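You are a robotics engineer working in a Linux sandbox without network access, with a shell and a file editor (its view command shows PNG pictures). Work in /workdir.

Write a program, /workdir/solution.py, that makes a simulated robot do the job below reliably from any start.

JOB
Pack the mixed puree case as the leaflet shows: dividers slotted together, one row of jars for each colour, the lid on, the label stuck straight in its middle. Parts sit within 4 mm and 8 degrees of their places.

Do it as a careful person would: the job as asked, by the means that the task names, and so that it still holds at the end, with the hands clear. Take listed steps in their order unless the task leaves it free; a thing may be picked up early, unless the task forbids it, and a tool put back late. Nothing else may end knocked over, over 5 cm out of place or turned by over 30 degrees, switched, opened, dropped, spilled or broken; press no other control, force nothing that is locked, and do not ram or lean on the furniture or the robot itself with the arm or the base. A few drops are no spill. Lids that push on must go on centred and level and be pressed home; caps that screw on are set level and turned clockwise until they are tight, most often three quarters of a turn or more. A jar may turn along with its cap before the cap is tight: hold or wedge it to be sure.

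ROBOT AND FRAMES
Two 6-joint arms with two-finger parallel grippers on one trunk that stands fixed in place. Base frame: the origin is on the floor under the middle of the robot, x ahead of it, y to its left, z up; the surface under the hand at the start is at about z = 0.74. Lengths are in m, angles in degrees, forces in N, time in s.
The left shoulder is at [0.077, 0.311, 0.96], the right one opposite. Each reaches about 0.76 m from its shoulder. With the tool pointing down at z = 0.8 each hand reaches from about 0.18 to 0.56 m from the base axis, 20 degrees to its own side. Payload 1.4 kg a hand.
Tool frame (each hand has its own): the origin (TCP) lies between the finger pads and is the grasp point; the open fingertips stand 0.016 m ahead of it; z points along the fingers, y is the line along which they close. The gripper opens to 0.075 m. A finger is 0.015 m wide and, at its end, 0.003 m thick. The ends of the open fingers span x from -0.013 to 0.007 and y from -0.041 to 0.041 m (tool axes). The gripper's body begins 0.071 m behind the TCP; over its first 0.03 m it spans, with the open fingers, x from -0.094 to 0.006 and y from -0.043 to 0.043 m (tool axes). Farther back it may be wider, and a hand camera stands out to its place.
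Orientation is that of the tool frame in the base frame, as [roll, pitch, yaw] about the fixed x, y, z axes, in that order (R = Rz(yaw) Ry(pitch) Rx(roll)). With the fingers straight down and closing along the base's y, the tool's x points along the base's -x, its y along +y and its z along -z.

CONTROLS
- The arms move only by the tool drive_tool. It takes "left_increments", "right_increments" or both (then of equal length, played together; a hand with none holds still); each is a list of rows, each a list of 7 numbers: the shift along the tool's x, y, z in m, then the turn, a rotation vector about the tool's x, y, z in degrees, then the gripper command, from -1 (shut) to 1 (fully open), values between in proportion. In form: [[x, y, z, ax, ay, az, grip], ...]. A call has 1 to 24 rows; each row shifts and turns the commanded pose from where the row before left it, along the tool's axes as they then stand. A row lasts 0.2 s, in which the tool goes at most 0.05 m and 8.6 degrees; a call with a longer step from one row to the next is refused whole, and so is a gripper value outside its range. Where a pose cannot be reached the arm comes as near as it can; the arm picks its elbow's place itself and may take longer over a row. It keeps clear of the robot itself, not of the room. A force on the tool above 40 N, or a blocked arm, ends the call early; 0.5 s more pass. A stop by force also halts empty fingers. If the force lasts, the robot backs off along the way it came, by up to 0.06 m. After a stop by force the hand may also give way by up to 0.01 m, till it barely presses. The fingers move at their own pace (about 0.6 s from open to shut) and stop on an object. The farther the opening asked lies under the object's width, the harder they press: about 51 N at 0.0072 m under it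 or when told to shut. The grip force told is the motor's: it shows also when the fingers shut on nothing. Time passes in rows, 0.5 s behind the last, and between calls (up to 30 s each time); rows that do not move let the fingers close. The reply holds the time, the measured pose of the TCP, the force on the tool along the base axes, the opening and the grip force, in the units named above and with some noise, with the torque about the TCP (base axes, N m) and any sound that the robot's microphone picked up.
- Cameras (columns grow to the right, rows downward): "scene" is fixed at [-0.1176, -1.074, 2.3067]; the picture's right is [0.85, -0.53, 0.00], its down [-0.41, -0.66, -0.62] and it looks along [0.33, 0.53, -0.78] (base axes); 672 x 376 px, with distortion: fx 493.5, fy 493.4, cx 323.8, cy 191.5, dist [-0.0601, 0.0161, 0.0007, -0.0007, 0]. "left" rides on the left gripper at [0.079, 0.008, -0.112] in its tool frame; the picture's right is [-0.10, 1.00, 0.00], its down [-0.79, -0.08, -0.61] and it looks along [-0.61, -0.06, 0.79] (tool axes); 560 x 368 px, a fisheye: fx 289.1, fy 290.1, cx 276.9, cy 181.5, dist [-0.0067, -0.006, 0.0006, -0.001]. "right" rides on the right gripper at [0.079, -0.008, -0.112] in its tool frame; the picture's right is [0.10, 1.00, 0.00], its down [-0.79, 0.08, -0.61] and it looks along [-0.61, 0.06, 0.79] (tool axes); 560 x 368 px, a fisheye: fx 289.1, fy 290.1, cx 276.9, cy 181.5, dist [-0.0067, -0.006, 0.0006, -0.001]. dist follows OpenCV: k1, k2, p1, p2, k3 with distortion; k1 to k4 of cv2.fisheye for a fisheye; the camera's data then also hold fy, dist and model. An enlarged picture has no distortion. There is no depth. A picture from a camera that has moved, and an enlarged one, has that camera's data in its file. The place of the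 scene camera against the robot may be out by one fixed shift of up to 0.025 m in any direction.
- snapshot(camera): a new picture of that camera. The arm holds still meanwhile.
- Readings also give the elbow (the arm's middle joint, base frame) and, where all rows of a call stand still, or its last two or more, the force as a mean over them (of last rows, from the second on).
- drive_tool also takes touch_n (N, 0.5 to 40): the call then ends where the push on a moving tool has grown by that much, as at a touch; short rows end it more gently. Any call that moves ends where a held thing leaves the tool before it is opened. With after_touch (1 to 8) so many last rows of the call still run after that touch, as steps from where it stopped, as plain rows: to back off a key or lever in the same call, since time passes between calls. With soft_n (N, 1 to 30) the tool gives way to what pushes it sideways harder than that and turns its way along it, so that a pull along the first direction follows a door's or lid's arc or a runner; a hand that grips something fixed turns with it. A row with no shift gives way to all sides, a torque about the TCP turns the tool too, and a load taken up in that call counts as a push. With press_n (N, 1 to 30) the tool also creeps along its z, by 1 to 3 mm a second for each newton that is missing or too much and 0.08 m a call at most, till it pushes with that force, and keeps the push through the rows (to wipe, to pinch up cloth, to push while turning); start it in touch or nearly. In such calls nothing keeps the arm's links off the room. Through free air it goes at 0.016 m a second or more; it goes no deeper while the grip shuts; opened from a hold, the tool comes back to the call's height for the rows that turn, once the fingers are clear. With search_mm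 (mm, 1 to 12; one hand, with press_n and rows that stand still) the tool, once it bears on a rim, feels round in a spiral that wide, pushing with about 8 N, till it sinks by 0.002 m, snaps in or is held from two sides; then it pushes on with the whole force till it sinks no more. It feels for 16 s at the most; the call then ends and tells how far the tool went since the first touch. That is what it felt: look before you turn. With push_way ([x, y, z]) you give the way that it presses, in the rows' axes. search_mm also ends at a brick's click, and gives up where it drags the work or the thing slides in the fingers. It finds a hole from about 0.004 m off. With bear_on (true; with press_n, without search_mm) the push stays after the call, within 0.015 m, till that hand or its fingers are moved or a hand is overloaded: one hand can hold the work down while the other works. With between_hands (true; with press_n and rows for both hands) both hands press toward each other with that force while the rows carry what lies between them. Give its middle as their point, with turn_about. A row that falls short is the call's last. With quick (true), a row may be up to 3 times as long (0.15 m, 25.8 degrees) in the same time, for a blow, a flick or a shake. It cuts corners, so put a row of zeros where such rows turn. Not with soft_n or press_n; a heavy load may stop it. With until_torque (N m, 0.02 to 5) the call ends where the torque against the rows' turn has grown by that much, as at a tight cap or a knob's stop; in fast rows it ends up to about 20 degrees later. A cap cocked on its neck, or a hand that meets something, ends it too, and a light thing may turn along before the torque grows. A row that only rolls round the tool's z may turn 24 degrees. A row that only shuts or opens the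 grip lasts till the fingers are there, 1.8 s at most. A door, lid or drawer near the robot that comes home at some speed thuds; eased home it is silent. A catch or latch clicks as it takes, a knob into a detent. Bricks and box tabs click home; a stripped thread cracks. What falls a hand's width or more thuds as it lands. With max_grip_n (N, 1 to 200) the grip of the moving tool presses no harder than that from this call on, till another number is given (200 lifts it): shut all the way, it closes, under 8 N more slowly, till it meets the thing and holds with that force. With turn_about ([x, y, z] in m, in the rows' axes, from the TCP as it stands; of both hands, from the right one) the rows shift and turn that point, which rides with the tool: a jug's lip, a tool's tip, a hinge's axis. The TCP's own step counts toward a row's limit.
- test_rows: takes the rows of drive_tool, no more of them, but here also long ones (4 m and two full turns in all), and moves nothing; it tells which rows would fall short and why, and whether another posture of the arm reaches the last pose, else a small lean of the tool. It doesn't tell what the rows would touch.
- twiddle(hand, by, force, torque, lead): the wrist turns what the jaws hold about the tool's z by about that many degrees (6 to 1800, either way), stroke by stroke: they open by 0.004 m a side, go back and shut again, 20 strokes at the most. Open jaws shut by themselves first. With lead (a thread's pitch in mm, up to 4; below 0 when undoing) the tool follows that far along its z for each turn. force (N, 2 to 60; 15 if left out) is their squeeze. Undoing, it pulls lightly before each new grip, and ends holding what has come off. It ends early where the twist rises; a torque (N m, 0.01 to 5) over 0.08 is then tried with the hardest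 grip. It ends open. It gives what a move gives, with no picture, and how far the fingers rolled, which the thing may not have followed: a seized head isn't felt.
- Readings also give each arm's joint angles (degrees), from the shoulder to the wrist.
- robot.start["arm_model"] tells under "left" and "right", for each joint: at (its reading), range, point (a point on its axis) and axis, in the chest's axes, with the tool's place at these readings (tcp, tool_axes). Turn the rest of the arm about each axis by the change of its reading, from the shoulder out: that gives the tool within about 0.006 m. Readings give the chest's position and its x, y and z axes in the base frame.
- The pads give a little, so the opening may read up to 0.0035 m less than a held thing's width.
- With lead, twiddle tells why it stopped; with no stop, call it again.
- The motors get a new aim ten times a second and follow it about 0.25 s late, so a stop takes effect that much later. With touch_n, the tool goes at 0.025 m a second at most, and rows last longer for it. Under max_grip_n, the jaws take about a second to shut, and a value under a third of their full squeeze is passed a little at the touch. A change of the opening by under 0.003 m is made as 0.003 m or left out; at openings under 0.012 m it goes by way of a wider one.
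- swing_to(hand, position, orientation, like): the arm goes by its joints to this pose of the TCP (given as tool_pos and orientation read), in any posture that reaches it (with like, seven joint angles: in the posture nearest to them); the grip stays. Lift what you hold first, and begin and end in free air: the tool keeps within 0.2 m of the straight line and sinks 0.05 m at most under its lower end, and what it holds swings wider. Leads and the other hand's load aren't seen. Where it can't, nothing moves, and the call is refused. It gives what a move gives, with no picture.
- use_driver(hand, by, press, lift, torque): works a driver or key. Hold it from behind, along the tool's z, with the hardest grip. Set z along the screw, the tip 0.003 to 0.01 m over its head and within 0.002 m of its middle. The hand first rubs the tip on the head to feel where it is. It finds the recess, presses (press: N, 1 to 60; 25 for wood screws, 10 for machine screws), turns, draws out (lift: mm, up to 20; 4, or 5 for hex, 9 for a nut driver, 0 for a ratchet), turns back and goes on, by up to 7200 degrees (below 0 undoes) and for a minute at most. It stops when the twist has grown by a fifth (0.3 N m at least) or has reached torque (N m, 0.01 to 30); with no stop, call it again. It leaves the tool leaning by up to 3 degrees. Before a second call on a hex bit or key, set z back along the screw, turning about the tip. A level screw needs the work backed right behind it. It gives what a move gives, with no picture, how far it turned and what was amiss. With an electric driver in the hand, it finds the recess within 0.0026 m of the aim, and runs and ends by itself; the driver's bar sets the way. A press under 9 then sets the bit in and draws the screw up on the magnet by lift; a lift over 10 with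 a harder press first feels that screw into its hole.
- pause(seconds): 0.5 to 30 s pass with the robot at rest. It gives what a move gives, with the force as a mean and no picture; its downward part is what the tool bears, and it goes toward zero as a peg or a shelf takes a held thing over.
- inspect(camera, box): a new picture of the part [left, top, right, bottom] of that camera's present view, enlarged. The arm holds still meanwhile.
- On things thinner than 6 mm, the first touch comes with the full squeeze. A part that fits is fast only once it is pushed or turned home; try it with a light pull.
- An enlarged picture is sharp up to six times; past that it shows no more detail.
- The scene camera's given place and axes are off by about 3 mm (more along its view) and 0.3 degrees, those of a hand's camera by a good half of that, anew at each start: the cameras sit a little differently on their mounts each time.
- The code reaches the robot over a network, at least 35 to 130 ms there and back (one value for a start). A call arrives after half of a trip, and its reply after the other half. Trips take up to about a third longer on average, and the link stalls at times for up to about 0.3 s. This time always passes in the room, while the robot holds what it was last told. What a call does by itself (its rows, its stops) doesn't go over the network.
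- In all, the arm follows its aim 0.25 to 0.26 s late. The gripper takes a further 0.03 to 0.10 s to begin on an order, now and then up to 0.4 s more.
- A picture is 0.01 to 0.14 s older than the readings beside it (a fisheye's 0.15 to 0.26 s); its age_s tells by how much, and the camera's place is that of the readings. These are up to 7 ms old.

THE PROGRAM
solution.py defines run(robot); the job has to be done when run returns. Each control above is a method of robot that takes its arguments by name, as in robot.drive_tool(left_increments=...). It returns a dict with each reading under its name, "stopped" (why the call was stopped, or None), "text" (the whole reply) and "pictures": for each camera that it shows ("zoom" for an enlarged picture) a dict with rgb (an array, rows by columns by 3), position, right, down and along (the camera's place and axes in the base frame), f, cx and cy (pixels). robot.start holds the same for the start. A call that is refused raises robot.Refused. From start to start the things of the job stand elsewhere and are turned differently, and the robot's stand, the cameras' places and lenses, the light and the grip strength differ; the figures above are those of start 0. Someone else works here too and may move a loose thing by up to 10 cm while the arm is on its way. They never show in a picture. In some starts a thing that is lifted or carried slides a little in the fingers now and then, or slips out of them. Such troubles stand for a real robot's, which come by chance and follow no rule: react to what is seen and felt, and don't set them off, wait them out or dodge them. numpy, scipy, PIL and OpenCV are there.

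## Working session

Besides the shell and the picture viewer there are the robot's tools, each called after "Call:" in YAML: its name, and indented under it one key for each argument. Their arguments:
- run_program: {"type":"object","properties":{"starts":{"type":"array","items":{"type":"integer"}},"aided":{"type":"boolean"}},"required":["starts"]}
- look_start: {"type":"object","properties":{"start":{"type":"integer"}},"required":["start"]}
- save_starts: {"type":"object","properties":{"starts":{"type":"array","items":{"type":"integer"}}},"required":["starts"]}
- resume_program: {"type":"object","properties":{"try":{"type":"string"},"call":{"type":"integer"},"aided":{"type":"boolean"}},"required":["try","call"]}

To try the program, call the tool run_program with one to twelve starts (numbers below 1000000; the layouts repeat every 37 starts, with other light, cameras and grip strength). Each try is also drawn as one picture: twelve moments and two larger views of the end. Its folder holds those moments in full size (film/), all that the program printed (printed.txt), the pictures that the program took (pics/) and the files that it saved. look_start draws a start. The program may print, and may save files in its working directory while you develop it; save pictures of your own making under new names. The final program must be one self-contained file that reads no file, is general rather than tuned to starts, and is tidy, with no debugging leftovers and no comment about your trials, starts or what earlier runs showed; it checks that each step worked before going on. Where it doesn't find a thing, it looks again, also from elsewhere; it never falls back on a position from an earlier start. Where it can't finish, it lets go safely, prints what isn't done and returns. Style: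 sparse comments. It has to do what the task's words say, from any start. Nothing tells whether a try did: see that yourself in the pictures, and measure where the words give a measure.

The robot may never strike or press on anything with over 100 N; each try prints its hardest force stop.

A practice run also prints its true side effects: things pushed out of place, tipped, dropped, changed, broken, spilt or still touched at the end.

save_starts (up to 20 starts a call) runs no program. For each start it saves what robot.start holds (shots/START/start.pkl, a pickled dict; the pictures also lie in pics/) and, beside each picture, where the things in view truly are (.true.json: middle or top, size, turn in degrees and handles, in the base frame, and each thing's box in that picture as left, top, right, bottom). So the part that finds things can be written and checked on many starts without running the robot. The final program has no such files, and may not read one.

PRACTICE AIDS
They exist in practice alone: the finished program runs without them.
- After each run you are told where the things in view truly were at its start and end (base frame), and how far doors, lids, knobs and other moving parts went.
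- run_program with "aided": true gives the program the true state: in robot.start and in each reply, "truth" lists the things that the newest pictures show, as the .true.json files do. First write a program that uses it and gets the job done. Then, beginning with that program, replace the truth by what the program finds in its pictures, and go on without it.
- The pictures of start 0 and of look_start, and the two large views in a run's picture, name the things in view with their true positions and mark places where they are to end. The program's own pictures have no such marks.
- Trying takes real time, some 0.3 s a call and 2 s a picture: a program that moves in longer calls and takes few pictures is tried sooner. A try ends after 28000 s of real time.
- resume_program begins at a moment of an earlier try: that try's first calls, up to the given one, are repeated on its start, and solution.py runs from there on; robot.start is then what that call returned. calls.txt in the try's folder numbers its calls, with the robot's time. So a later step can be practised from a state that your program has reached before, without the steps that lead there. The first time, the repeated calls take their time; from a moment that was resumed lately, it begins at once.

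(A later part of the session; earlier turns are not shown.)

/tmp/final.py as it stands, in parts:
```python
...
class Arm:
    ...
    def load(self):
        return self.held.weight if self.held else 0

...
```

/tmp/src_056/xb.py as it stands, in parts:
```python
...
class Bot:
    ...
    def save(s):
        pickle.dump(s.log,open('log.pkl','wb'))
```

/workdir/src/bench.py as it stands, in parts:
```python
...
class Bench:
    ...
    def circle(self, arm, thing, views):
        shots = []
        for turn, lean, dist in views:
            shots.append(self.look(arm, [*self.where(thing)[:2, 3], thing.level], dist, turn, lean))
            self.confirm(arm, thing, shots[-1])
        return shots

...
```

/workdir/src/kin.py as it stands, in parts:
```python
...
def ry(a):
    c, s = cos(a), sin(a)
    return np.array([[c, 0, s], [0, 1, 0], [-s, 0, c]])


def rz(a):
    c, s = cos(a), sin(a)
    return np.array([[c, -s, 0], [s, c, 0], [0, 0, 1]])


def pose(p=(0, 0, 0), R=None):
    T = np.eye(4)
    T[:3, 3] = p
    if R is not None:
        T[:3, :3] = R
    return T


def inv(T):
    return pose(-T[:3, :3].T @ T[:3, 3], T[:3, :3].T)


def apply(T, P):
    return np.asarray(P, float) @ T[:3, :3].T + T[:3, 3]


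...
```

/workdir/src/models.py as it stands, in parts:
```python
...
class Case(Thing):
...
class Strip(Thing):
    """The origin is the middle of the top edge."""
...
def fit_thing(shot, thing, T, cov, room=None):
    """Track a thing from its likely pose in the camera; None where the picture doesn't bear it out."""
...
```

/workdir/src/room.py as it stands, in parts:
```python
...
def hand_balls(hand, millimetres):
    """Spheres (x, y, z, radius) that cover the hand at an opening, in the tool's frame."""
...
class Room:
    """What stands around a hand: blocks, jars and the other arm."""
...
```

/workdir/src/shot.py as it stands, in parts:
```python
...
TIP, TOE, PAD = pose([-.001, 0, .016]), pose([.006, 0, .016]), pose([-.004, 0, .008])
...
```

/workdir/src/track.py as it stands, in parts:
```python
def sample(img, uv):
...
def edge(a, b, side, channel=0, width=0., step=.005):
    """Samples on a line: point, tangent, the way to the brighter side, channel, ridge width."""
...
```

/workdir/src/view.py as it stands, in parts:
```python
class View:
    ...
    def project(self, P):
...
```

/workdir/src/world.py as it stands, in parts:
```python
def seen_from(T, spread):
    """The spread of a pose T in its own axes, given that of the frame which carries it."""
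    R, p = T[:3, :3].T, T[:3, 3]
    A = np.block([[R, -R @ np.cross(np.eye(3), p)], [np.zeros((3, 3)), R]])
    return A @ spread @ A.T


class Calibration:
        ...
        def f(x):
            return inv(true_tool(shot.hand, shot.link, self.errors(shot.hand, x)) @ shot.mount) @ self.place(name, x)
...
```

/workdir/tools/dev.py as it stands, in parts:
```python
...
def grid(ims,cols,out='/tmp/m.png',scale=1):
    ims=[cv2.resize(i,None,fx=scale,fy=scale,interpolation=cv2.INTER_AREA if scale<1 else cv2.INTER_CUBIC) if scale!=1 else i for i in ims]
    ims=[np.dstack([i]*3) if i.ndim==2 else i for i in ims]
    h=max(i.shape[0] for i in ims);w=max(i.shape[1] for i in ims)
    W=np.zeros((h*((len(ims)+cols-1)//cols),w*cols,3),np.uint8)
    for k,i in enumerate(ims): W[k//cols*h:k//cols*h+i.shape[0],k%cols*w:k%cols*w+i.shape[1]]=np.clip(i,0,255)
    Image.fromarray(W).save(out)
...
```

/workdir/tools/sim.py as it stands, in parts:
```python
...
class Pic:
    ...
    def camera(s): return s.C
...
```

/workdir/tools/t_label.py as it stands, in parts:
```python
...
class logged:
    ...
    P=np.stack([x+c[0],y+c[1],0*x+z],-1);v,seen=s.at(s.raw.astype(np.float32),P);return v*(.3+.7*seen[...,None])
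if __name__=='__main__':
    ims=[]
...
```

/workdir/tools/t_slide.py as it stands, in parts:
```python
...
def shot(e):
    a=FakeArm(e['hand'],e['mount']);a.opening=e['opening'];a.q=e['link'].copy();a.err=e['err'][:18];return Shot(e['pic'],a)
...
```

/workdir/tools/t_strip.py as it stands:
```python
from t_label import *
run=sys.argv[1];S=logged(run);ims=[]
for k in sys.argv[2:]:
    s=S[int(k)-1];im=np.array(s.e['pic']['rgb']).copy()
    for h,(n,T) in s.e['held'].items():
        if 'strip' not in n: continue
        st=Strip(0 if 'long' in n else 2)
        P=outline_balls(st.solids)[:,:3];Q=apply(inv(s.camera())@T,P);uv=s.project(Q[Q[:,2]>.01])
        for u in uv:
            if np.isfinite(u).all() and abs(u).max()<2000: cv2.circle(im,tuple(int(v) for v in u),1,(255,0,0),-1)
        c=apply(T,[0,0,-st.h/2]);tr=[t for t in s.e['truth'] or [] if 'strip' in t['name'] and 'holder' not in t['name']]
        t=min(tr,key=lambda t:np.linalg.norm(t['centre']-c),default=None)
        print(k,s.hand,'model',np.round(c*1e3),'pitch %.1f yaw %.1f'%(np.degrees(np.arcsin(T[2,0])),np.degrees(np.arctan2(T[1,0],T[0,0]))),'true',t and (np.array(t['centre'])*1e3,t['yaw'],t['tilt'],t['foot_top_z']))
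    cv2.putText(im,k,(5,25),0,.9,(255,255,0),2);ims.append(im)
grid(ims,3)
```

View /tmp/m.png

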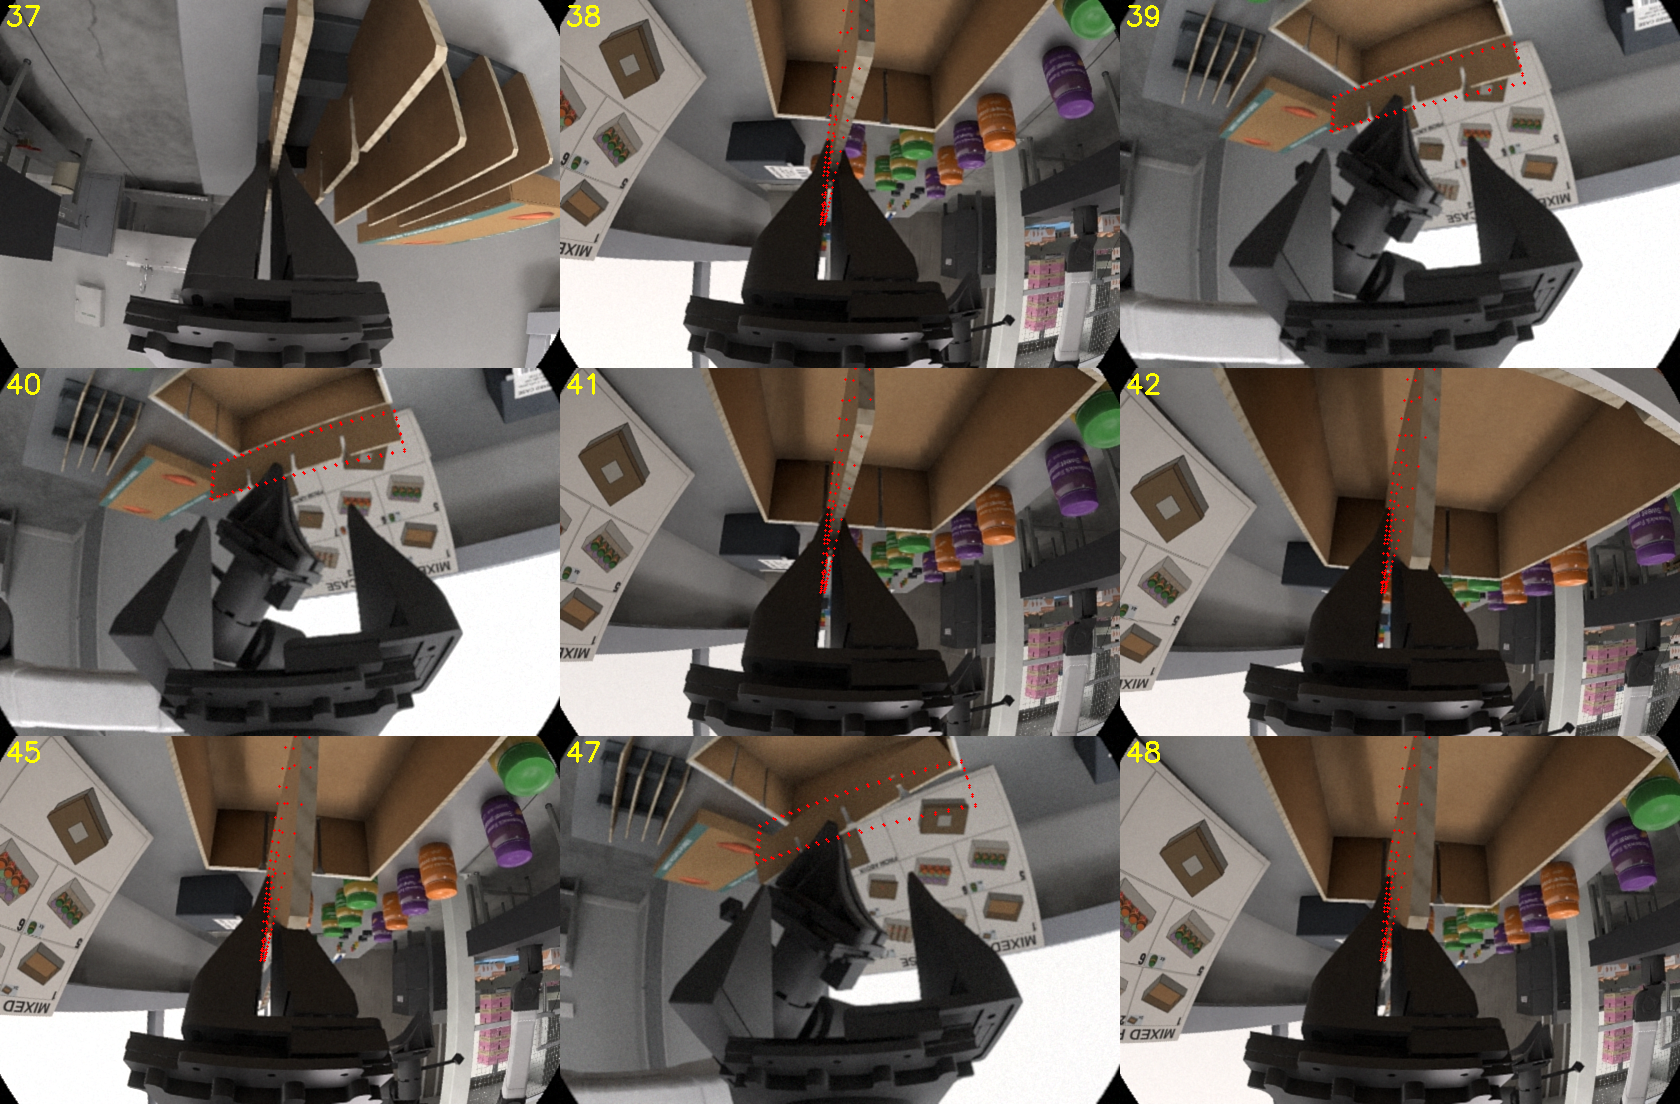

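```bash
cd /workdir/tools; cat > t_strip2.py <<'E'
from t_label import *
import glob,os
for d in sorted(sum([glob.glob(f'/workdir/runs/{p}*') for p in sys.argv[1:]],[])):
    L=pickle.load(open(d+'/log.pkl','rb'))['log']
    for k,e in enumerate(L):
        for h,(n,T) in e['held'].items():
            if 'strip' not in n or not e['truth'] or e['hand']!='right': continue
            st=Strip(0 if 'long' in n else 2);C=e['things']['case']
            c=apply(T,[0,0,-st.h/2]);tr=[t for t in e['truth'] if 'strip' in t['name'] and 'holder' not in t['name']]
            t=min(tr,key=lambda t:np.linalg.norm(t['centre']-c),default=None);tc=[t for t in e['truth'] if t['name']=='puree case']
            if not t or not tc or c[2]>.875: continue
            tc=tc[0];dy=(np.radians(tc['yaw'])-np.arctan2(C[1,0],C[0,0])+np.pi/2)%np.pi-np.pi/2
            true=rz(-dy)@(np.array(t['centre'])-[*tc['centre'][:2],.74]);mod=c-C[:3,3]
            near=np.sign(e['in_hand'][0,0]);ax=T[:3,0]*near;ax[2]=0;ax/=np.linalg.norm(ax);dd=(true-mod)*1e3
            print(os.path.basename(d),k+1,n,'along %.1f side %.1f z %.1f'%(dd@ax,dd@np.cross([0,0,1],ax),dd[2]),'pitch %.1f true %.1f'%(np.degrees(np.arcsin(abs(T[2,0]))),np.degrees(np.arcsin(max(0,t['foot_top_z'][1]-t['foot_top_z'][0]-st.h)/2/st.a))))
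E
python t_strip2.py 070_start36 070_start31 070_start30| head -32; ls ../runs/069_start31/pics | grep png | sed -n 28,90p | tr '\n' ' '; grep -n -A32 "^def slide" ../src/*.py | cut -d- -f3- | cut -c1-140
```

```text
070_start30 39 long strip 1 along -0.9 side 0.4 z -0.9 pitch 2.9 true 3.0
070_start30 45 long strip 2 along 0.7 side 1.5 z 0.9 pitch 3.4 true 3.5
070_start30 51 short strip 1 along 0.3 side -0.6 z 0.6 pitch 5.0 true 5.2
070_start30 57 short strip 2 along 1.4 side 0.7 z 0.1 pitch 4.8 true 4.9
070_start30 63 short strip 3 along 0.3 side 0.1 z 0.1 pitch 4.4 true 4.2
070_start31 36 long strip 1 along 0.3 side 1.0 z -0.6 pitch 3.3 true 3.5
070_start31 45 long strip 2 along -0.5 side 0.5 z -0.1 pitch 2.6 true 3.0
070_start31 51 short strip 1 along -0.1 side 0.7 z -0.3 pitch 4.8 true 4.9
070_start31 57 short strip 2 along -0.2 side 1.5 z 0.7 pitch 5.0 true 5.2
070_start31 66 short strip 3 along -0.9 side 1.5 z -1.4 pitch 4.4 true 5.2
070_start36 41 long strip 1 along 0.8 side -1.2 z -4.8 pitch 2.9 true 1.2
070_start36 42 long strip 1 along 5.8 side -4.8 z -3.8 pitch 0.6 true 18.0
070_start36 48 long strip 1 along 5.2 side 1.7 z -7.2 pitch 2.5 true 15.6
070_start36 49 long strip 1 along 14.6 side -1.1 z -5.2 pitch 0.2 true 19.3
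070_start36 61 long strip 1 along 0.1 side 4.3 z 2.1 pitch 3.2 true 1.5
070_start36 62 long strip 1 along 4.7 side 0.7 z 0.5 pitch 0.5 true 11.8
070_start36 69 long strip 1 along -0.3 side 0.4 z 2.0 pitch 2.7 true 0.5
070_start36 70 long strip 1 along 5.6 side -1.3 z -2.2 pitch 0.4 true 9.8
070_start36 77 long strip 1 along -0.1 side 0.7 z 1.9 pitch 2.9 true 1.2
070_start36 78 long strip 1 along 2.7 side -5.4 z -17.5 pitch 0.0 true 0.5
079_right.png 082_right.png 084_right.png 086_right.png 090_right.png 095_left.png 097_left.png 099_left.png 1028_right.png 102_left.png 1036_left.png 1039_left.png 1042_left.png 1045_left.png 104_left.png 1057_left.png 1059_left.png 1062_right.png 1065_left.png 1066_left.png 1069_right.png 106_left.png 110_left.png 116_right.png 120_right.png 122_right.png 130_right.png 140_right.png 143_right.png 146_right.png 149_right.png 153_right.png 155_right.png 231_right.png 239_left.png 241_left.png 247_left.png 249_left.png 251_left.png 259_left.png 263_left.png 267_left.png 269_left.png 272_left.png 287_left.png 289_left.png 293_right.png 296_left.png 297_left.png 298_right.png 301_right.png 332_right.png 335_right.png 339_right.png 343_right.png 346_right.png 349_left.png 350_left.png 353_right.png 436_right.png 444_left.png 446_left.png 450_left.png ../src/shot.py:108:def slide(before, after, T, P, maps):
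    """How a held thing at T (tool axes) has slid between the pads, from its points P in two pictures."""
    def values(shot, blur, moves):
        uv = shot.project(np.array([apply(inv(shot.mount) @ move(*m) @ T, P) for m in moves]))
        details = [cv2.GaussianBlur(m, (0, 0), blur) - cv2.GaussianBlur(m, (0, 0), 3 * blur) for m in maps(shot)]
        v = np.tanh(np.hstack([sample(detail, uv) for detail in details]) / .08)
        return v / (np.linalg.norm(v, axis=1, keepdims=True) + 1e-6)

    def move(down, across, turn):
        shift = across * np.cross([0, 1, 0], T[:3, 2]) - down * T[:3, 2]
        return PAD @ pose(R=ry(turn)) @ inv(PAD) @ pose(shift)
    P = P[before.in_sight(apply(inv(before.mount) @ T, P))[1]]
    best, grid = np.array([.002, 0, 0]), np.mgrid[-5:8, -1:2, -10:11].reshape(3, -1).T * [.001, .0006, .03]
    for blur, span in ((1.3, 1), (.8, .2)):
        moves = np.r_[[[0, 0, 0]], best + span * grid]
        match = values(after, blur, moves) @ values(before, blur, moves[:1])[0]
        best = moves[np.argmax(match - .015 * np.hypot(1, np.linalg.norm(moves / [.003, .0005, .04], axis=1)))]
    LOG('slide', best * [1e3, 1e3, 57.3], match[0], match.max())
    if match.max() < .35:
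        return None
    return move(*best) @ T if match.max() > match[0] + .04 else T
```

```bash
cd /workdir/tools; awk '/#5[7-9]\/|#6[0-9]\/|#7[0-8]\//' ../runs/070_start36/log.txt | grep -v " spot " | awk '{ if ($2=="sink") printf "%s ", $3; else print }' | cut -c1-330; python t_strip.py 070_start36 59 60 61 67 68 69 70 76 77
```

```text
#57/304 check left case n40/61 odd0.8
#57/304 check left case n40/61 odd0.7
#59/307 watch long strip 1 n13/25 odd1.5
#61/310 slide [ 0.   0.6 -2.1] 0.259 0.6116
#61/310 held long strip 1 None
#61/310 check right case n95/101 odd0.9
77.1 76.5 73.0 72.2 68.2 69.9 66.4 58.8 59.1 57.7 57.3 57.0 56.5 #61/326 note caught long strip 1 0.05654 0
58.2 57.6 56.7 56.8 #61/335 note caught long strip 1 0.0568 2.5
56.6 56.0 56.2 54.6 53.5 52.3 51.1 50.3 50.6 50.3 #61/349 note caught long strip 1 0.05028 -2.5
53.6 50.2 49.1 48.5 48.3 47.5 #61/360 note caught long strip 1 0.04748 5
48.5 47.6 46.8 46.1 46.3 #61/370 note caught long strip 1 0.04632 -5
#61/371 note trouble the long strip 1 is caught on its way
#61/371 state 19
#62/372 slide [-2.8 -0.7  4.8] 0.1807 0.5572
#62/372 held long strip 1 None
#63/379 check left case n114/114 odd1.0
#64/381 check left case n122/122 odd1.1
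#65/384 slide [2.2 0.  8.6] 0.299 0.5714
#65/384 held long strip 1 None
#65/385 outlook 0.7159 0.5798
#66/387 check left case n69/69 odd0.2
#67/388 watch long strip 1 n22/40 odd2.5
#69/392 slide [0.  0.1 0.3] 0.8591 0.9321
#69/392 held long strip 1 None
#69/392 check right case n97/105 odd2.7
73.0 75.4 70.1 72.4 68.1 64.2 63.9 63.7 63.7 #69/404 note caught long strip 1 0.06367 0
66.6 66.5 62.9 62.9 62.0 61.1 #69/415 note caught long strip 1 0.06114 2.5
65.9 61.4 61.7 61.4 60.9 57.7 57.5 57.2 56.8 #69/429 note caught long strip 1 0.05678 -2.5
62.2 58.2 57.9 56.9 55.0 54.1 53.9 53.3 #69/442 note caught long strip 1 0.05327 5
54.3 54.0 53.1 53.4 #69/451 note caught long strip 1 0.05344 -5
#69/452 note trouble the long strip 1 is caught on its way
#69/452 state 19
#70/453 slide [ 0.  -0.7  3.4] 0.3394 0.5863
#70/453 held long strip 1 None
#71/460 check left case n116/116 odd0.8
#72/462 check left case n123/123 odd0.9
#73/465 slide [ 3.4 -0.7  5.2] 0.6487 0.9228
#73/465 held long strip 1 None
#73/466 outlook 0.6957 0.5345
#74/468 check left case n53/72 odd0.9
#75/469 watch long strip 1 n20/36 odd0.9
#77/473 slide [1.  0.  1.4] 0.9195 0.9823
#77/473 held long strip 1 None
#77/473 check right case n100/106 odd2.3
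75.2 75.6 72.9 66.2 52.3 48.8 46.5 44.6 38.5 37.1 32.5 30.3 27.3 21.9 17.7 17.5 17.6 17.6 #77/494 note caught long strip 1 0.01758 0
23.1 18.5 17.5 17.3 16.6 16.4 #77/504 note caught long strip 1 0.01642 2.5
19.9 18.2 17.3 16.9 16.7 #77/514 note caught long strip 1 0.01668 -2.5
20.9 18.8 17.1 17.2 16.5 16.3 #77/525 note caught long strip 1 0.01626 5
18.9 18.4 17.2 17.1 16.5 15.9 #77/534 note caught long strip 1 0.01591 -5
#77/535 note trouble the long strip 1 is caught on its way
#77/535 state 19
#78/536 slide [-0.8 -0.1 -2.1] -0.1022 0.4352
#78/536 held long strip 1 None
59 left model [583. -72. 885.] pitch 3.6 yaw 77.6 true (array([588., -77., 878.]), 77.0, 16, [0.823, 0.933])
60 right model [582. -78. 876.] pitch -11.4 yaw 77.5 true (array([588., -77., 878.]), 77.0, 16, [0.823, 0.933])
61 right model [576. -81. 854.] pitch 3.2 yaw 76.4 true (array([585., -79., 856.]), 76.0, 2, [0.829, 0.883])
67 left model [580. -73. 889.] pitch -4.6 yaw 76.6 true (array([589., -71., 895.]), 76.0, 7, [0.856, 0.933])
68 right model [582. -72. 893.] pitch -5.2 yaw 76.5 true (array([589., -71., 895.]), 76.0, 7, [0.856, 0.933])
69 right model [575. -76. 851.] pitch 2.7 yaw 75.4 true (array([582., -75., 853.]), 75.0, 2, [0.828, 0.878])
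70 right model [584. -80. 822.] pitch -0.4 yaw 76.0 true (array([591., -83., 820.]), 75.0, 10, [0.777, 0.864])
76 right model [583. -73. 886.] pitch -3.6 yaw 77.2 true (array([590., -72., 886.]), 77.0, 5, [0.851, 0.921])
77 right model [578. -79. 857.] pitch 2.9 yaw 76.1 true (array([585., -77., 859.]), 76.0, 2, [0.832, 0.885])
```

View /tmp/m.png

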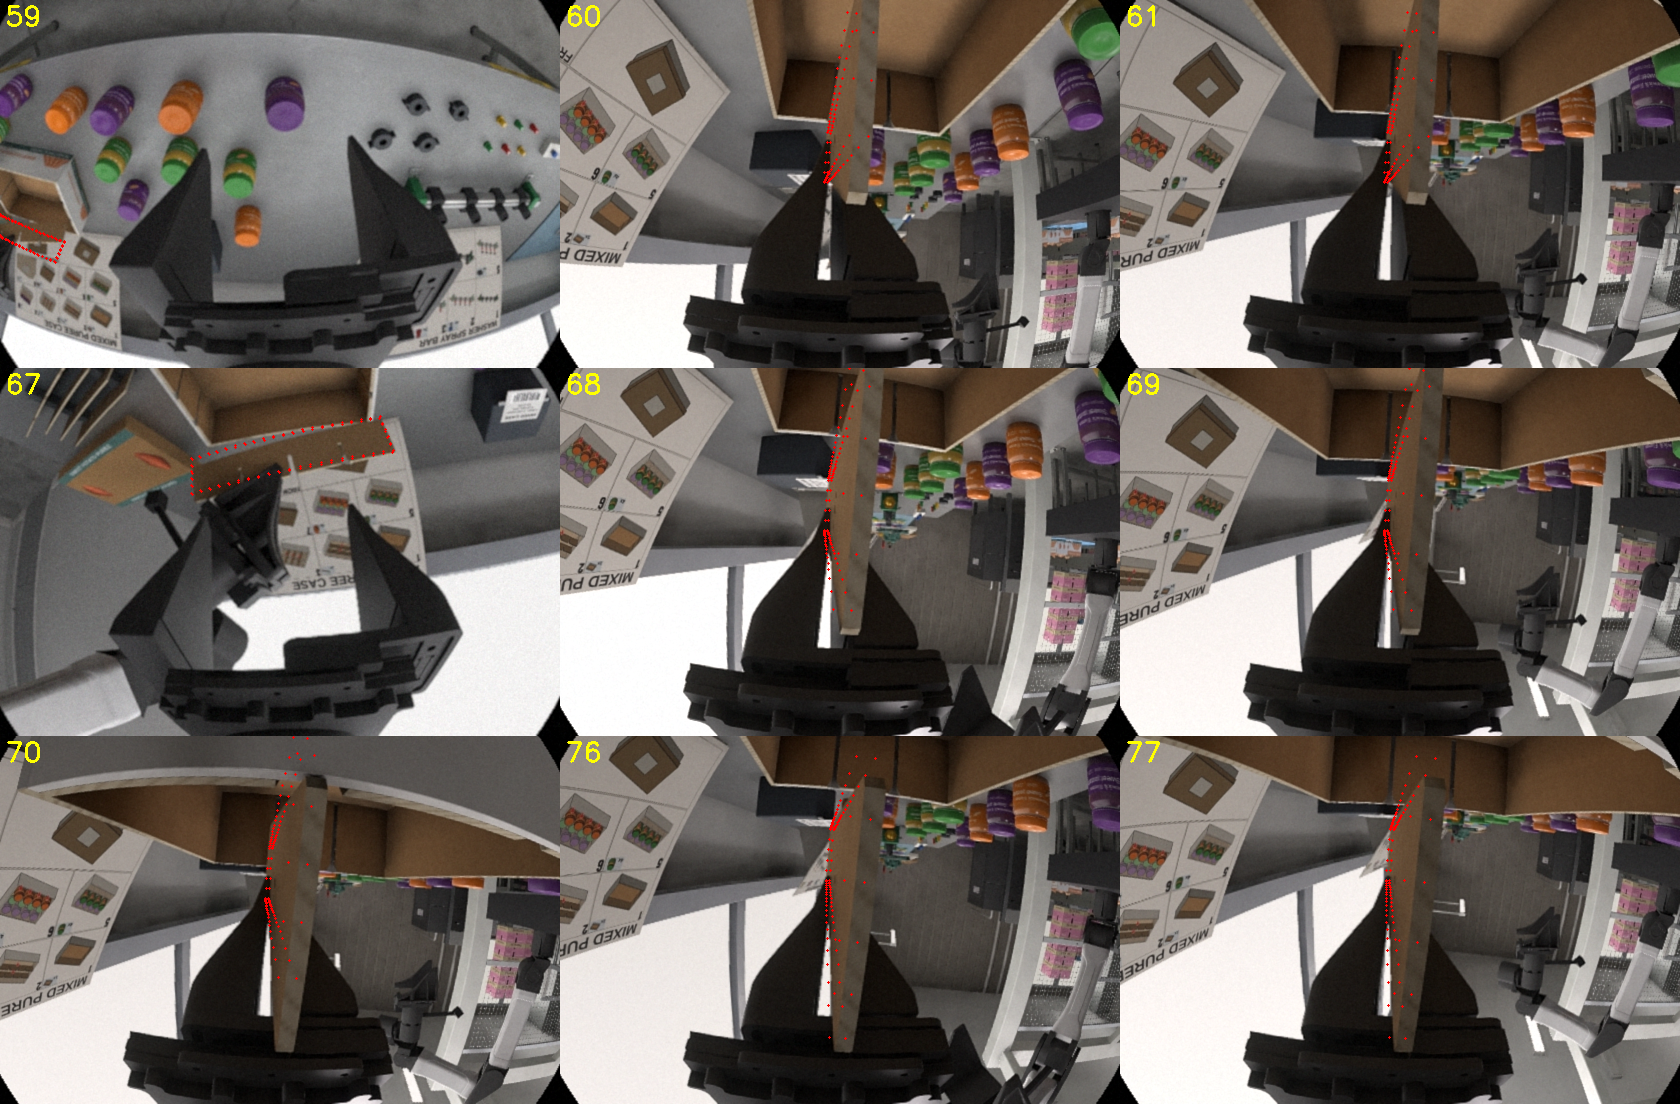

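```bash
cd /workdir/runs/069_start31; python - <<'E'
from PIL import Image,ImageDraw
import os
names=[n for n in sorted(os.listdir('pics'),key=lambda n:int(n.split('_')[0])) if n.endswith('png')]
sel=[n for n in names if 140<=int(n.split('_')[0])<=440]
print(sel)
pick=['149_right','153_right','155_right','231_right','293_right','297_left','301_right','332_right','343_right','346_right','350_left','353_right']
out=Image.new('RGB',(4*420,3*276))
for k,n in enumerate(pick):
    i=Image.open(f'pics/{n}.png').convert('RGB').resize((420,276));ImageDraw.Draw(i).text((5,5),n,fill=(255,255,0));out.paste(i,(k%4*420,k//4*276))
out.save('/tmp/m.png')
E
grep -i -E "stop|force" calls.txt | head
```

```text
['140_right.png', '143_right.png', '146_right.png', '149_right.png', '153_right.png', '155_right.png', '231_right.png', '239_left.png', '241_left.png', '247_left.png', '249_left.png', '251_left.png', '259_left.png', '263_left.png', '267_left.png', '269_left.png', '272_left.png', '287_left.png', '289_left.png', '293_right.png', '296_left.png', '297_left.png', '298_right.png', '301_right.png', '332_right.png', '335_right.png', '339_right.png', '343_right.png', '346_right.png', '349_left.png', '350_left.png', '353_right.png', '436_right.png']
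```

View /tmp/m.png

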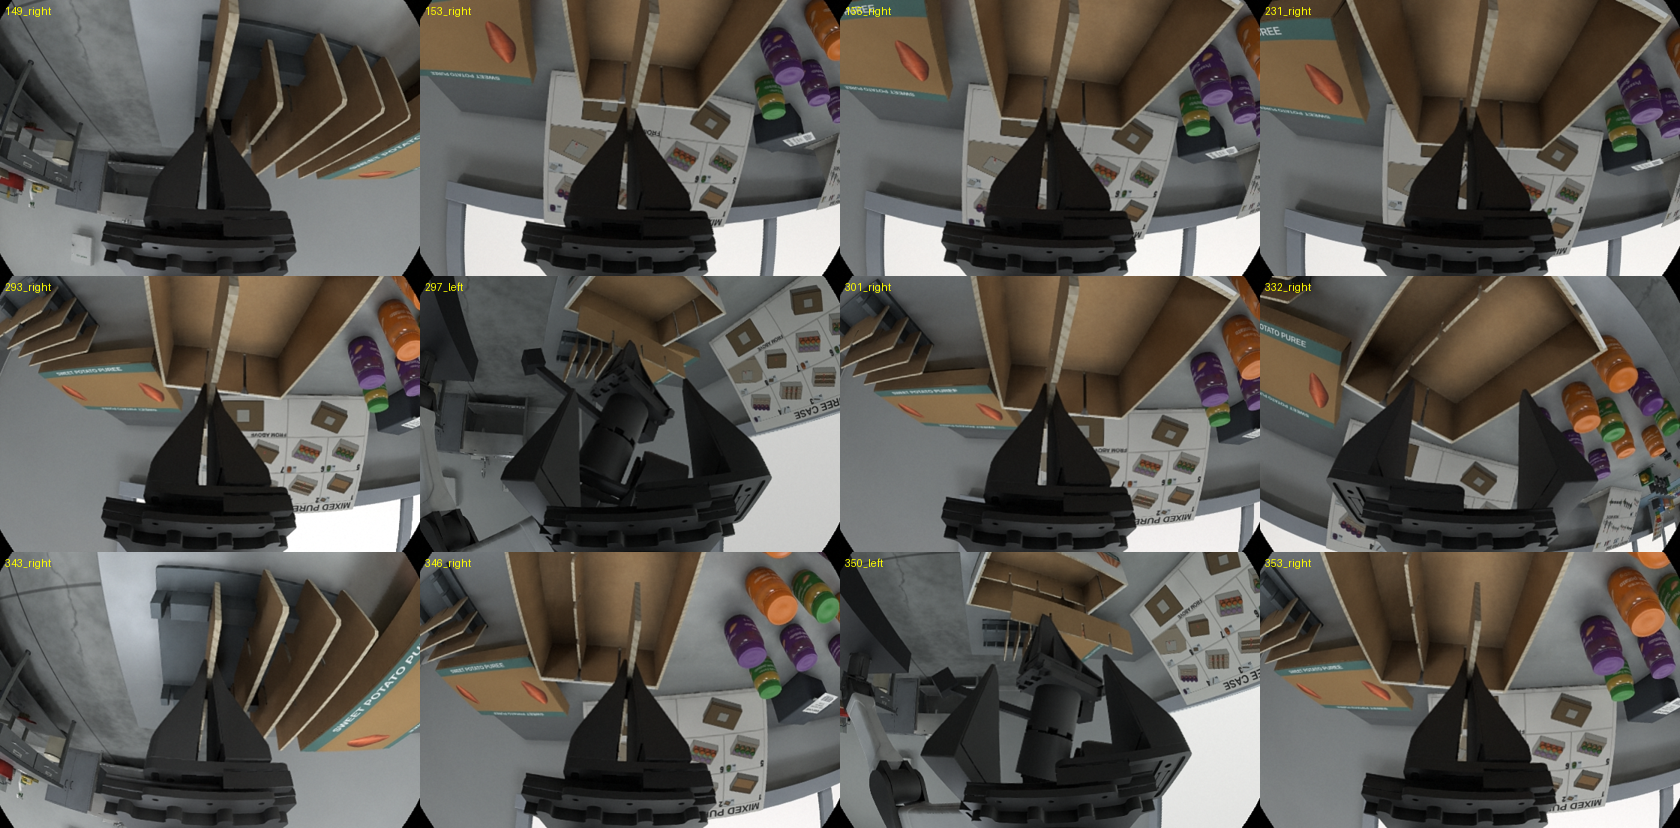

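```bash
cd /workdir/tools; cat ../src/world.py; sed -n 1,62p ../src/shot.py; grep -c "watch .* strip" ../runs/06[2-8]*/log.txt ../runs/070*/log.txt | grep -v ":0" | tr '\n' ' '
```

```text
def seen_from(T, spread):
    """The spread of a pose T in its own axes, given that of the frame which carries it."""
    R, p = T[:3, :3].T, T[:3, 3]
    A = np.block([[R, -R @ np.cross(np.eye(3), p)], [np.zeros((3, 3)), R]])
    return A @ spread @ A.T


class Calibration:
    """One filter over both arms' hidden errors and the places of the things they look at."""
    JITTER = np.diag([.0004] * 3 + [.0012] * 3) ** 2

    def __init__(self, arms):
        self.arms = arms
        self.slots = {'left': 0, 'right': 18}
        spread = [.01] * 3 + [.012, .025, .008] + [.008, .015, .015, .045, .025, .01] + [.003] * 3 + [.005, .005, .04]
        self.x = np.zeros(36)
        self.P = np.diag(spread * 2) ** 2
        for hand in arms:
            for p in ([.35, .1, .85], [.35, .5, .85], [.5, .3, .85]):
                q = ik(hand, pose(np.multiply(p, [1, SIDE[hand], 1]), aim(0, .2)))[0]
                H = self.slopes(lambda x: true_tool(hand, q, self.errors(hand, x)), self.own(hand))[:3]
                self.P -= self.P @ H.T @ np.linalg.solve(H @ self.P @ H.T + np.eye(3) * .012 ** 2, H @ self.P)

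    def own(self, hand):
        return list(range(self.slots[hand], self.slots[hand] + 18))

    def errors(self, hand, x):
        return x[self.slots[hand]:self.slots[hand] + 18]

    def slopes(self, f, which, x=None):
        x = self.x if x is None else x
        T, H = f(x), np.zeros((6, len(x)))
        for i in which:
            y = x.copy()
            y[i] += 1e-5
            M = inv(T) @ f(y)
            H[:, i] = np.r_[M[:3, 3], M[2, 1], M[0, 2], M[1, 0]] / 1e-5
        return H

    def put(self, name, T, spread=.02, turn=.1, height=0.):
        """Start anew on where a thing stands."""
        if name not in self.slots:
            self.slots[name] = len(self.x)
            self.x = np.r_[self.x, np.zeros(4)]
            self.P = np.pad(self.P, (0, 4))
        i = self.slots[name]
        self.x[i:i + 4] = *T[:3, 3], np.arctan2(T[1, 0], T[0, 0])
        self.P[i:i + 4] = self.P[:, i:i + 4] = 0
        self.P[i:i + 4, i:i + 4] = np.diag([spread, spread, height + 1e-5, turn]) ** 2

    def loosen(self, name, spread=.002, turn=.015, height=0.):
        i = self.slots[name]
        self.P[i:i + 4, i:i + 4] += np.diag([spread, spread, height, turn]) ** 2

    def place(self, name, x=None):
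        x = self.x if x is None else x
        i = self.slots[name]
        return pose(x[i:i + 3], rz(x[i + 3]))

    def relative(self, shot, name):
        def f(x):
            return inv(true_tool(shot.hand, shot.link, self.errors(shot.hand, x)) @ shot.mount) @ self.place(name, x)
        return f, self.own(shot.hand) + list(range(self.slots[name], self.slots[name] + 4))

    def expect(self, shot, name):
        f, which = self.relative(shot, name)
        H, T = self.slopes(f, which), f(self.x)
        return T, H @ self.P @ H.T + seen_from(T, self.JITTER)

    def learn(self, shot, name, fit):
        f, which = self.relative(shot, name)
        seen = fit['T']
        noise = np.linalg.inv(fit['info'] + 1e-3 * np.eye(6)) + seen_from(seen, self.JITTER)
        x = self.x.copy()
        for _ in range(3):
            H = self.slopes(f, which, x)
            gain = self.P @ H.T @ np.linalg.inv(H @ self.P @ H.T + noise)
            x = self.x + gain @ (difference(f(x), seen) + fit['pull'] + H @ (x - self.x))
        self.x = x
        self.P = self.P - gain @ H @ self.P
        self.P = (self.P + self.P.T) / 2
        own = self.own(shot.hand)
        self.P[own, own] += np.array([5e-5] * 3 + [1.5e-4] * 9 + [5e-5] * 3 + [1.5e-4] * 3) ** 2
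        for hand, arm in self.arms.items():
            arm.correct(self.errors(hand, x))


FINGER = [(.016, -.008, .003), (.005, -.016, .005), (-.005, -.022, .0075), (-.015, -.028, .0105),
          (-.03, -.037, .0165), (-.045, -.055, .022), (-.062, -.09, .025)]
OUTLINE_SHIFT = [.0001, -.0004, -.0025]
TIP, TOE, PAD = pose([-.001, 0, .016]), pose([.006, 0, .016]), pose([-.004, 0, .008])


def finger_outline(half):
    """Corners of one finger (tool axes) at half an opening."""
    return np.array([[x, half + y, z] for z, back, thick in FINGER
                     for x, y in ((.006, 0), (.006, thick), (back, 0), (back, thick * .6))])


class Shot(View):
    """A hand camera's picture with colour maps, and the part of it that the hand leaves free."""

    def __init__(self, pic, arm):
        super().__init__(pic)
        self.hand, self.arm, self.link = arm.hand, arm, arm.link()
        self.free = np.ones((self.h, self.w), np.float32)
        for side in (1, -1):
            self.hide(apply(inv(self.mount), finger_outline(arm.opening / 2) * [1, side, 1]), 5)
        self.hide(apply(inv(self.mount), [[x, y, z] for x in (-.094, .006) for y in np.linspace(-.05, .05, 7)
                                          for z in (-.064, -.11)]), 5)
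        if self.model == 'fisheye':
            u, v = np.meshgrid(np.arange(self.w) - self.c[0], np.arange(self.h) - self.c[1])
            self.free[np.hypot(u, v) > 1.02 * self.f[0]] = 0
        rgb = cv2.GaussianBlur(self.raw.astype(np.float32), (0, 0), .6)
        px = rgb[::3, ::3][self.free[::3, ::3] > 0]
        grey = np.full(3, 110, np.float32)
        for limit in (.3, .15):
            n = px / grey
            plain = (np.ptp(n, axis=1) < limit * n.max(1)) & (px.mean(1) > 45) & (px.max(1) < 235)
            if plain.sum() > 50:
                tint = np.median(px[plain] / px[plain].mean(1, keepdims=True), axis=0)
                grey = 110 * tint
        self.rgb = rgb / grey
        self.hide_arm(arm.partner)
        log = np.log(self.rgb + .08)
        self.rg, self.gb = log[..., 0] - log[..., 1], log[..., 1] - log[..., 2]
        self.blue = np.ascontiguousarray(self.rgb[..., 2])
        self.looks = {}

    @property
    def mount(self):
        return self.arm.mount

    def hide(self, P, margin):
        hull = cv2.convexHull(np.clip(self.project(P), -2000, 2000).astype(np.int32))
        cv2.fillPoly(self.free, [hull], 0)
        cv2.polylines(self.free, [hull], True, 0, 2 * margin)

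    def hide_arm(self, arm):
        balls = np.r_[carry(arm.tool(), hand_balls(arm.hand, round(arm.opening * 1000))), arm_balls(arm.hand, arm.link())]
        P = apply(inv(self.camera()), balls[:, :3])
        sizes = self.f[0] * (balls[:, 3] + .004) / np.linalg.norm(P, axis=1)
        for (u, v), size in zip(self.project(P[P[:, 2] > .02]), sizes[P[:, 2] > .02]):
            cv2.circle(self.free, (int(u), int(v)), int(size), 0, -1)

    def camera(self):
        return true_tool(self.hand, self.link, self.arm.err) @ self.mount
../runs/062_start77/log.txt:2 ../runs/062_start79/log.txt:1 ../runs/062_start80/log.txt:1 ../runs/062_start81/log.txt:1 ../runs/062_start83/log.txt:2 ../runs/062_start85/log.txt:2 ../runs/063_start20/log.txt:1 ../runs/063_start21/log.txt:1 ../runs/063_start22/log.txt:1 ../runs/063_start23/log.txt:2 ../runs/063_start26/log.txt:1 ../runs/064_start57/log.txt:2 ../runs/064_start58/log.txt:1 ../runs/064_start60/log.txt:1 ../runs/064_start86/log.txt:1 ../runs/064_start89/log.txt:1 ../runs/064_start90/log.txt:1 ../runs/064_start92/log.txt:1 ../runs/066_start111/log.txt:2 ../runs/066_start113/log.txt:2 ../runs/066_start114/log.txt:2 ../runs/066_start115/log.txt:1 ../runs/066_start62/log.txt:3 ../runs/066_start91/log.txt:1 ../runs/066_start96/log.txt:1 ../runs/068_start116/log.txt:1 ../runs/068_start118/log.txt:2 ../runs/068_start119/log.txt:1 ../runs/068_start120/log.txt:1 ../runs/068_start122/log.txt:1 ../runs/068_start123/log.txt:1 ../runs/068_start95/log.txt:2 ../runs/068_start97/log.txt:1 ../runs/068_start98/log.txt:1 ../runs/070_start31/log.txt:3 ../runs/070_start34/log.txt:1 ../runs/070_start36/log.txt:5 
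```

```bash
cd /workdir/tools; cat > t_face.py <<'E'
from t_label import *
import glob,os,re
class Face(Thing):
    enough,strong=30,.2
    def __init__(s,strip,T): s.strip,s.T=strip,T
    def edges(s,eye):
        a,h,y=s.strip.a,s.strip.h,np.sign(eye[1])*.0015
        E=[edge([-a+.003,y,z],[a-.003,y,z],[0,0,side]) for z,side in((0,-1),(-h,1))]
        return np.concatenate(E+[edge([t*a,y,-.003],[t*a,y,.003-h],[-t,0,0],step=.002) for t in(1,-1)])
    def maps(s,shot):
        log=np.log(shot.rgb+.08).astype(np.float32)
        uv=shot.project(apply(s.T,[[x*s.strip.a,0,z*s.strip.h] for x in np.linspace(-.8,.8,33) for z in(-.35,-.5,-.65)]))
        ok=sample(shot.free,uv)>.99
        d=log-np.median(sample(log,uv)[ok],0)
        m=d.mean(2)
        return [-np.log(.1+np.sqrt(m**2+WC*((d-m[...,None])**2).sum(2))).astype(np.float32)*.5]
WC=6
SP=np.diag([.003,.001,.005,.005,.06,.005])**2
ims=[]
if __name__=='__main__':
  for d in sorted(sum([glob.glob(f'/workdir/runs/{p}*') for p in sys.argv[1:]],[])):
    txt=open(d+'/log.txt').read();W=re.findall(r'#(\d+)/\d+ watch (\w+) strip \d (.*)',txt)
    if not W: continue
    S=logged(d+'/log.pkl')
    for k,kind,old in W:
        s=S[int(k)-1];e=s.e;n,T=e['held']['right'];st=Strip(0 if kind=='long' else 2);C=e['things']['case']
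        ih=S.L[int(k)-2]['in_hand'] if 0 else next(x['in_hand'] for x in S.L[int(k)-1::-1] if x['hand']=='right' and x['in_hand'] is not None)
        tool=T@inv(ih)
        for u in s.project(apply(inv(s.camera())@tool,hand_balls('right',2)[:,:3])[:]): cv2.circle(s.free,(int(u[0]),int(u[1])),5,0,-1)
        cf=fit_thing(s,Case(),inv(s.camera())@C,np.diag([.002,.002,.002,.01,.01,.01])**2,Room([(T,st.solids[0])],[],[]))
        fits=[]
        for turn in(0,-.1,.1,-.2,.2,-.3,.3):
            G=PAD@pose(R=ry(turn))@inv(PAD)@ih;M=inv(s.camera())@tool@G
            fits.append(fit_thing(s,Face(st,inv(s.camera())@T),M,seen_from(G,SP)))
        fit=max(filter(None,fits),key=lambda f:f['count']-f['odd']/2,default=None)
        out=f"{os.path.basename(d)} {k} {kind} old {old} new "+('None' if not fit else 'n%d %.2f odd %.1f'%(fit['count'],fit['share'],fit['odd']))+' case '+(str(cf and cf['count']))
        im=np.array(e['pic']['rgb']).copy()
        if fit:
            for u in s.project(apply(fit['T'],Face(st,0).edges(inv(fit['T'])[:3,3])[::2,:3])): cv2.circle(im,(int(round(u[0])),int(round(u[1]))),1,(255,0,0),-1)
            for name,cam in (('cal',s.camera()),('rel',cf and C@inv(cf['T']))):
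                if cam is None: continue
                N=cam@fit['T'];c=apply(N,[0,0,-st.h/2])
                out+=f'\n    {name} pitch %.1f'%np.degrees(np.arcsin(N[2,0]*np.sign(ih[0,0])))
                if e['truth']:
                    t=min([t for t in e['truth'] if 'strip' in t['name'] and 'holder' not in t['name']],key=lambda t:np.linalg.norm(t['centre']-c));tc=[t for t in e['truth'] if t['name']=='puree case']
                    if tc:
                        tc=tc[0];dy=(np.radians(tc['yaw'])-np.arctan2(C[1,0],C[0,0])+np.pi/2)%np.pi-np.pi/2
                        dd=(rz(-dy)@(np.array(t['centre'])-[*tc['centre'][:2],.74])-(c-C[:3,3]))*1e3;ax=N[:3,0]*np.sign(ih[0,0])
                        out+=' true %.1f along %.1f side %.1f z %.1f'%(np.degrees(np.arcsin(max(0,t['foot_top_z'][1]-t['foot_top_z'][0]-st.h)/2/st.a)),dd@ax,dd@np.cross([0,0,1],ax),dd[2])
            out+=' prior %.1f'%np.degrees(np.arcsin(T[2,0]*np.sign(ih[0,0])))
        print(out.replace('\n   ',' |'))
        u=s.project(apply(inv(s.camera()),T[:3,3]));x0,y0=int(np.clip(u[0]-140,0,280)),int(np.clip(u[1]-90,0,188))
        im=im[y0:y0+180,x0:x0+280].copy();cv2.putText(im,os.path.basename(d)[9:]+' '+k,(5,15),0,.5,(255,255,0),1);ims.append(im)
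  grid(ims,5,scale=1.2)
E
python t_face.py 062 070
```

```text
062_start77 46 long old n38/44 odd0.8 d[ 1.   0.1 -0.9] [ 0.  -1.9 -0. ] new n102 0.86 odd 2.7 case 71 | cal pitch 0.8 true 0.0 along 1.9 side -1.8 z 2.8 | rel pitch 0.7 true 0.0 along 1.8 side -1.4 z 1.9 prior -3.4
062_start77 61 short old n18/36 odd0.4 d[ 0.5 -0.   1.3] [ 0.   0.1 -0. ] new n82 0.86 odd 1.4 case 55 | cal pitch -4.3 true 4.5 along -0.6 side 0.1 z 0.4 | rel pitch -4.2 true 4.5 along -0.1 side 0.6 z -0.5 prior -5.0
062_start79 58 short old n24/40 odd1.5 d[-2.3 -0.3  3.3] [ 0.  -3.6 -0.1] new n87 0.90 odd 1.9 case 99 | cal pitch -3.7 true 4.9 along -0.2 side -0.6 z 1.3 | rel pitch -4.0 true 4.9 along -0.7 side -0.3 z 0.6 prior 13.2
062_start80 40 short old n35/40 odd0.4 d[ 0.6 -0.2  0.8] [-0.  -0.6 -0. ] new n81 0.84 odd 2.2 case 75 | cal pitch -6.1 true 4.9 along -0.4 side -0.7 z -0.4 | rel pitch -6.1 true 4.9 along -0.5 side -0.2 z -0.4 prior -4.9
062_start81 52 short old n32/38 odd1.8 d[ 4.6 -0.5  2.3] [-0.   0.3  0.1] new n55 0.58 odd 2.3 case 69 | cal pitch -5.3 true 5.2 along -0.4 side 0.4 z 0.6 | rel pitch -5.1 true 5.2 along -0.1 side 1.2 z 0.2 prior -5.3
062_start83 36 short old n25/38 odd0.7 d[-0.5 -0.2  3.1] [-0.   0.3  0. ] new n69 0.73 odd 0.9 case 78 | cal pitch -5.8 true 4.9 along -0.5 side 1.2 z -2.9 | rel pitch -5.6 true 4.9 along -0.0 side 1.4 z -2.6 prior -4.8
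062_start83 51 short old n25/34 odd4.0 d[ 0.9 -0.3  0. ] [-0.  11.2  0.2] new n75 0.82 odd 3.7 case 102 | cal pitch -4.5 true 4.5 along 1.1 side -0.1 z -1.6 | rel pitch -4.3 true 4.5 along 1.0 side -0.1 z -1.0 prior -4.7
062_start85 59 short old n14/39 odd1.4 d[0.5 0.1 5.8] [ 0.  -3.7  0. ] new n88 0.91 odd 1.4 case 100 | cal pitch -3.8 true 4.9 along -1.2 side 0.3 z 0.5 | rel pitch -3.8 true 4.9 along -1.5 side -0.6 z 0.8 prior 15.9
062_start85 70 short old n32/40 odd1.5 d[ 1.  -0.1 -1. ] [-0.  -3.  -0.1] new n81 0.86 odd 3.1 case 97 | cal pitch 4.2 true 2.8 along 0.8 side -2.5 z 2.8 | rel pitch 4.2 true 2.8 along 0.9 side -2.9 z 3.2 prior 18.0
070_start31 34 long old n38/42 odd0.4 new n109 0.92 odd 1.9 case 48 | cal pitch -2.6 true 3.2 along 1.0 side -0.5 z 1.7 | rel pitch -2.7 true 3.2 along 0.8 side -0.4 z 1.6 prior -3.1
070_start31 43 long old n35/45 odd1.7 new n105 0.87 odd 4.6 case 54 | cal pitch -0.5 true 0.5 along 0.6 side -1.9 z 1.3 | rel pitch -0.5 true 0.5 along 0.6 side -1.8 z 1.1 prior -3.5
070_start31 64 short old n25/35 odd3.3 new n72 0.77 odd 1.9 case 61 | cal pitch -4.6 true 4.9 along -0.7 side -0.4 z 0.8 | rel pitch -4.4 true 4.9 along -0.3 side -0.2 z 0.3 prior 15.8
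070_start34 30 long old n33/45 odd0.5 new n107 0.89 odd 2.1 case 54 | cal pitch -3.1 true 3.5 along 0.5 side -1.4 z 1.5 | rel pitch -3.1 true 3.5 along 0.7 side -1.6 z 1.9 prior -3.4
070_start36 40 long old n20/42 odd0.7 new n73 0.64 odd 1.0 case 88 | cal pitch 0.4 true 1.0 along -1.1 side -2.1 z -1.8 | rel pitch 0.2 true 1.0 along -1.1 side -0.3 z -2.6 prior -3.3
070_start36 47 long old n14/37 odd1.9 new n81 0.80 odd 2.2 case 34 | cal pitch 16.1 true 15.6 along 0.4 side -0.1 z 0.7 | rel pitch 16.1 true 15.6 along 0.6 side -0.2 z 1.2 prior -2.6
070_start36 59 long old n13/25 odd1.5 new n55 0.74 odd 1.0 case 89 | cal pitch 17.0 true 15.6 along 1.6 side 2.1 z -0.4 | rel pitch 17.1 true 15.6 along 1.4 side 2.4 z -1.7 prior -3.6
070_start36 67 long old n22/40 odd2.5 new n64 0.57 odd 5.1 case 68 | cal pitch 6.6 true 7.2 along -2.1 side 1.1 z -2.9 | rel pitch 6.5 true 7.2 along -1.9 side 0.4 z -2.5 prior 4.6
070_start36 75 long old n20/36 odd0.9 new n61 0.58 odd 2.2 case 50 | cal pitch 6.1 true 5.5 along -1.4 side 1.3 z -0.9 | rel pitch 6.0 true 5.5 along -2.0 side 0.3 z -0.7 prior -3.8
```

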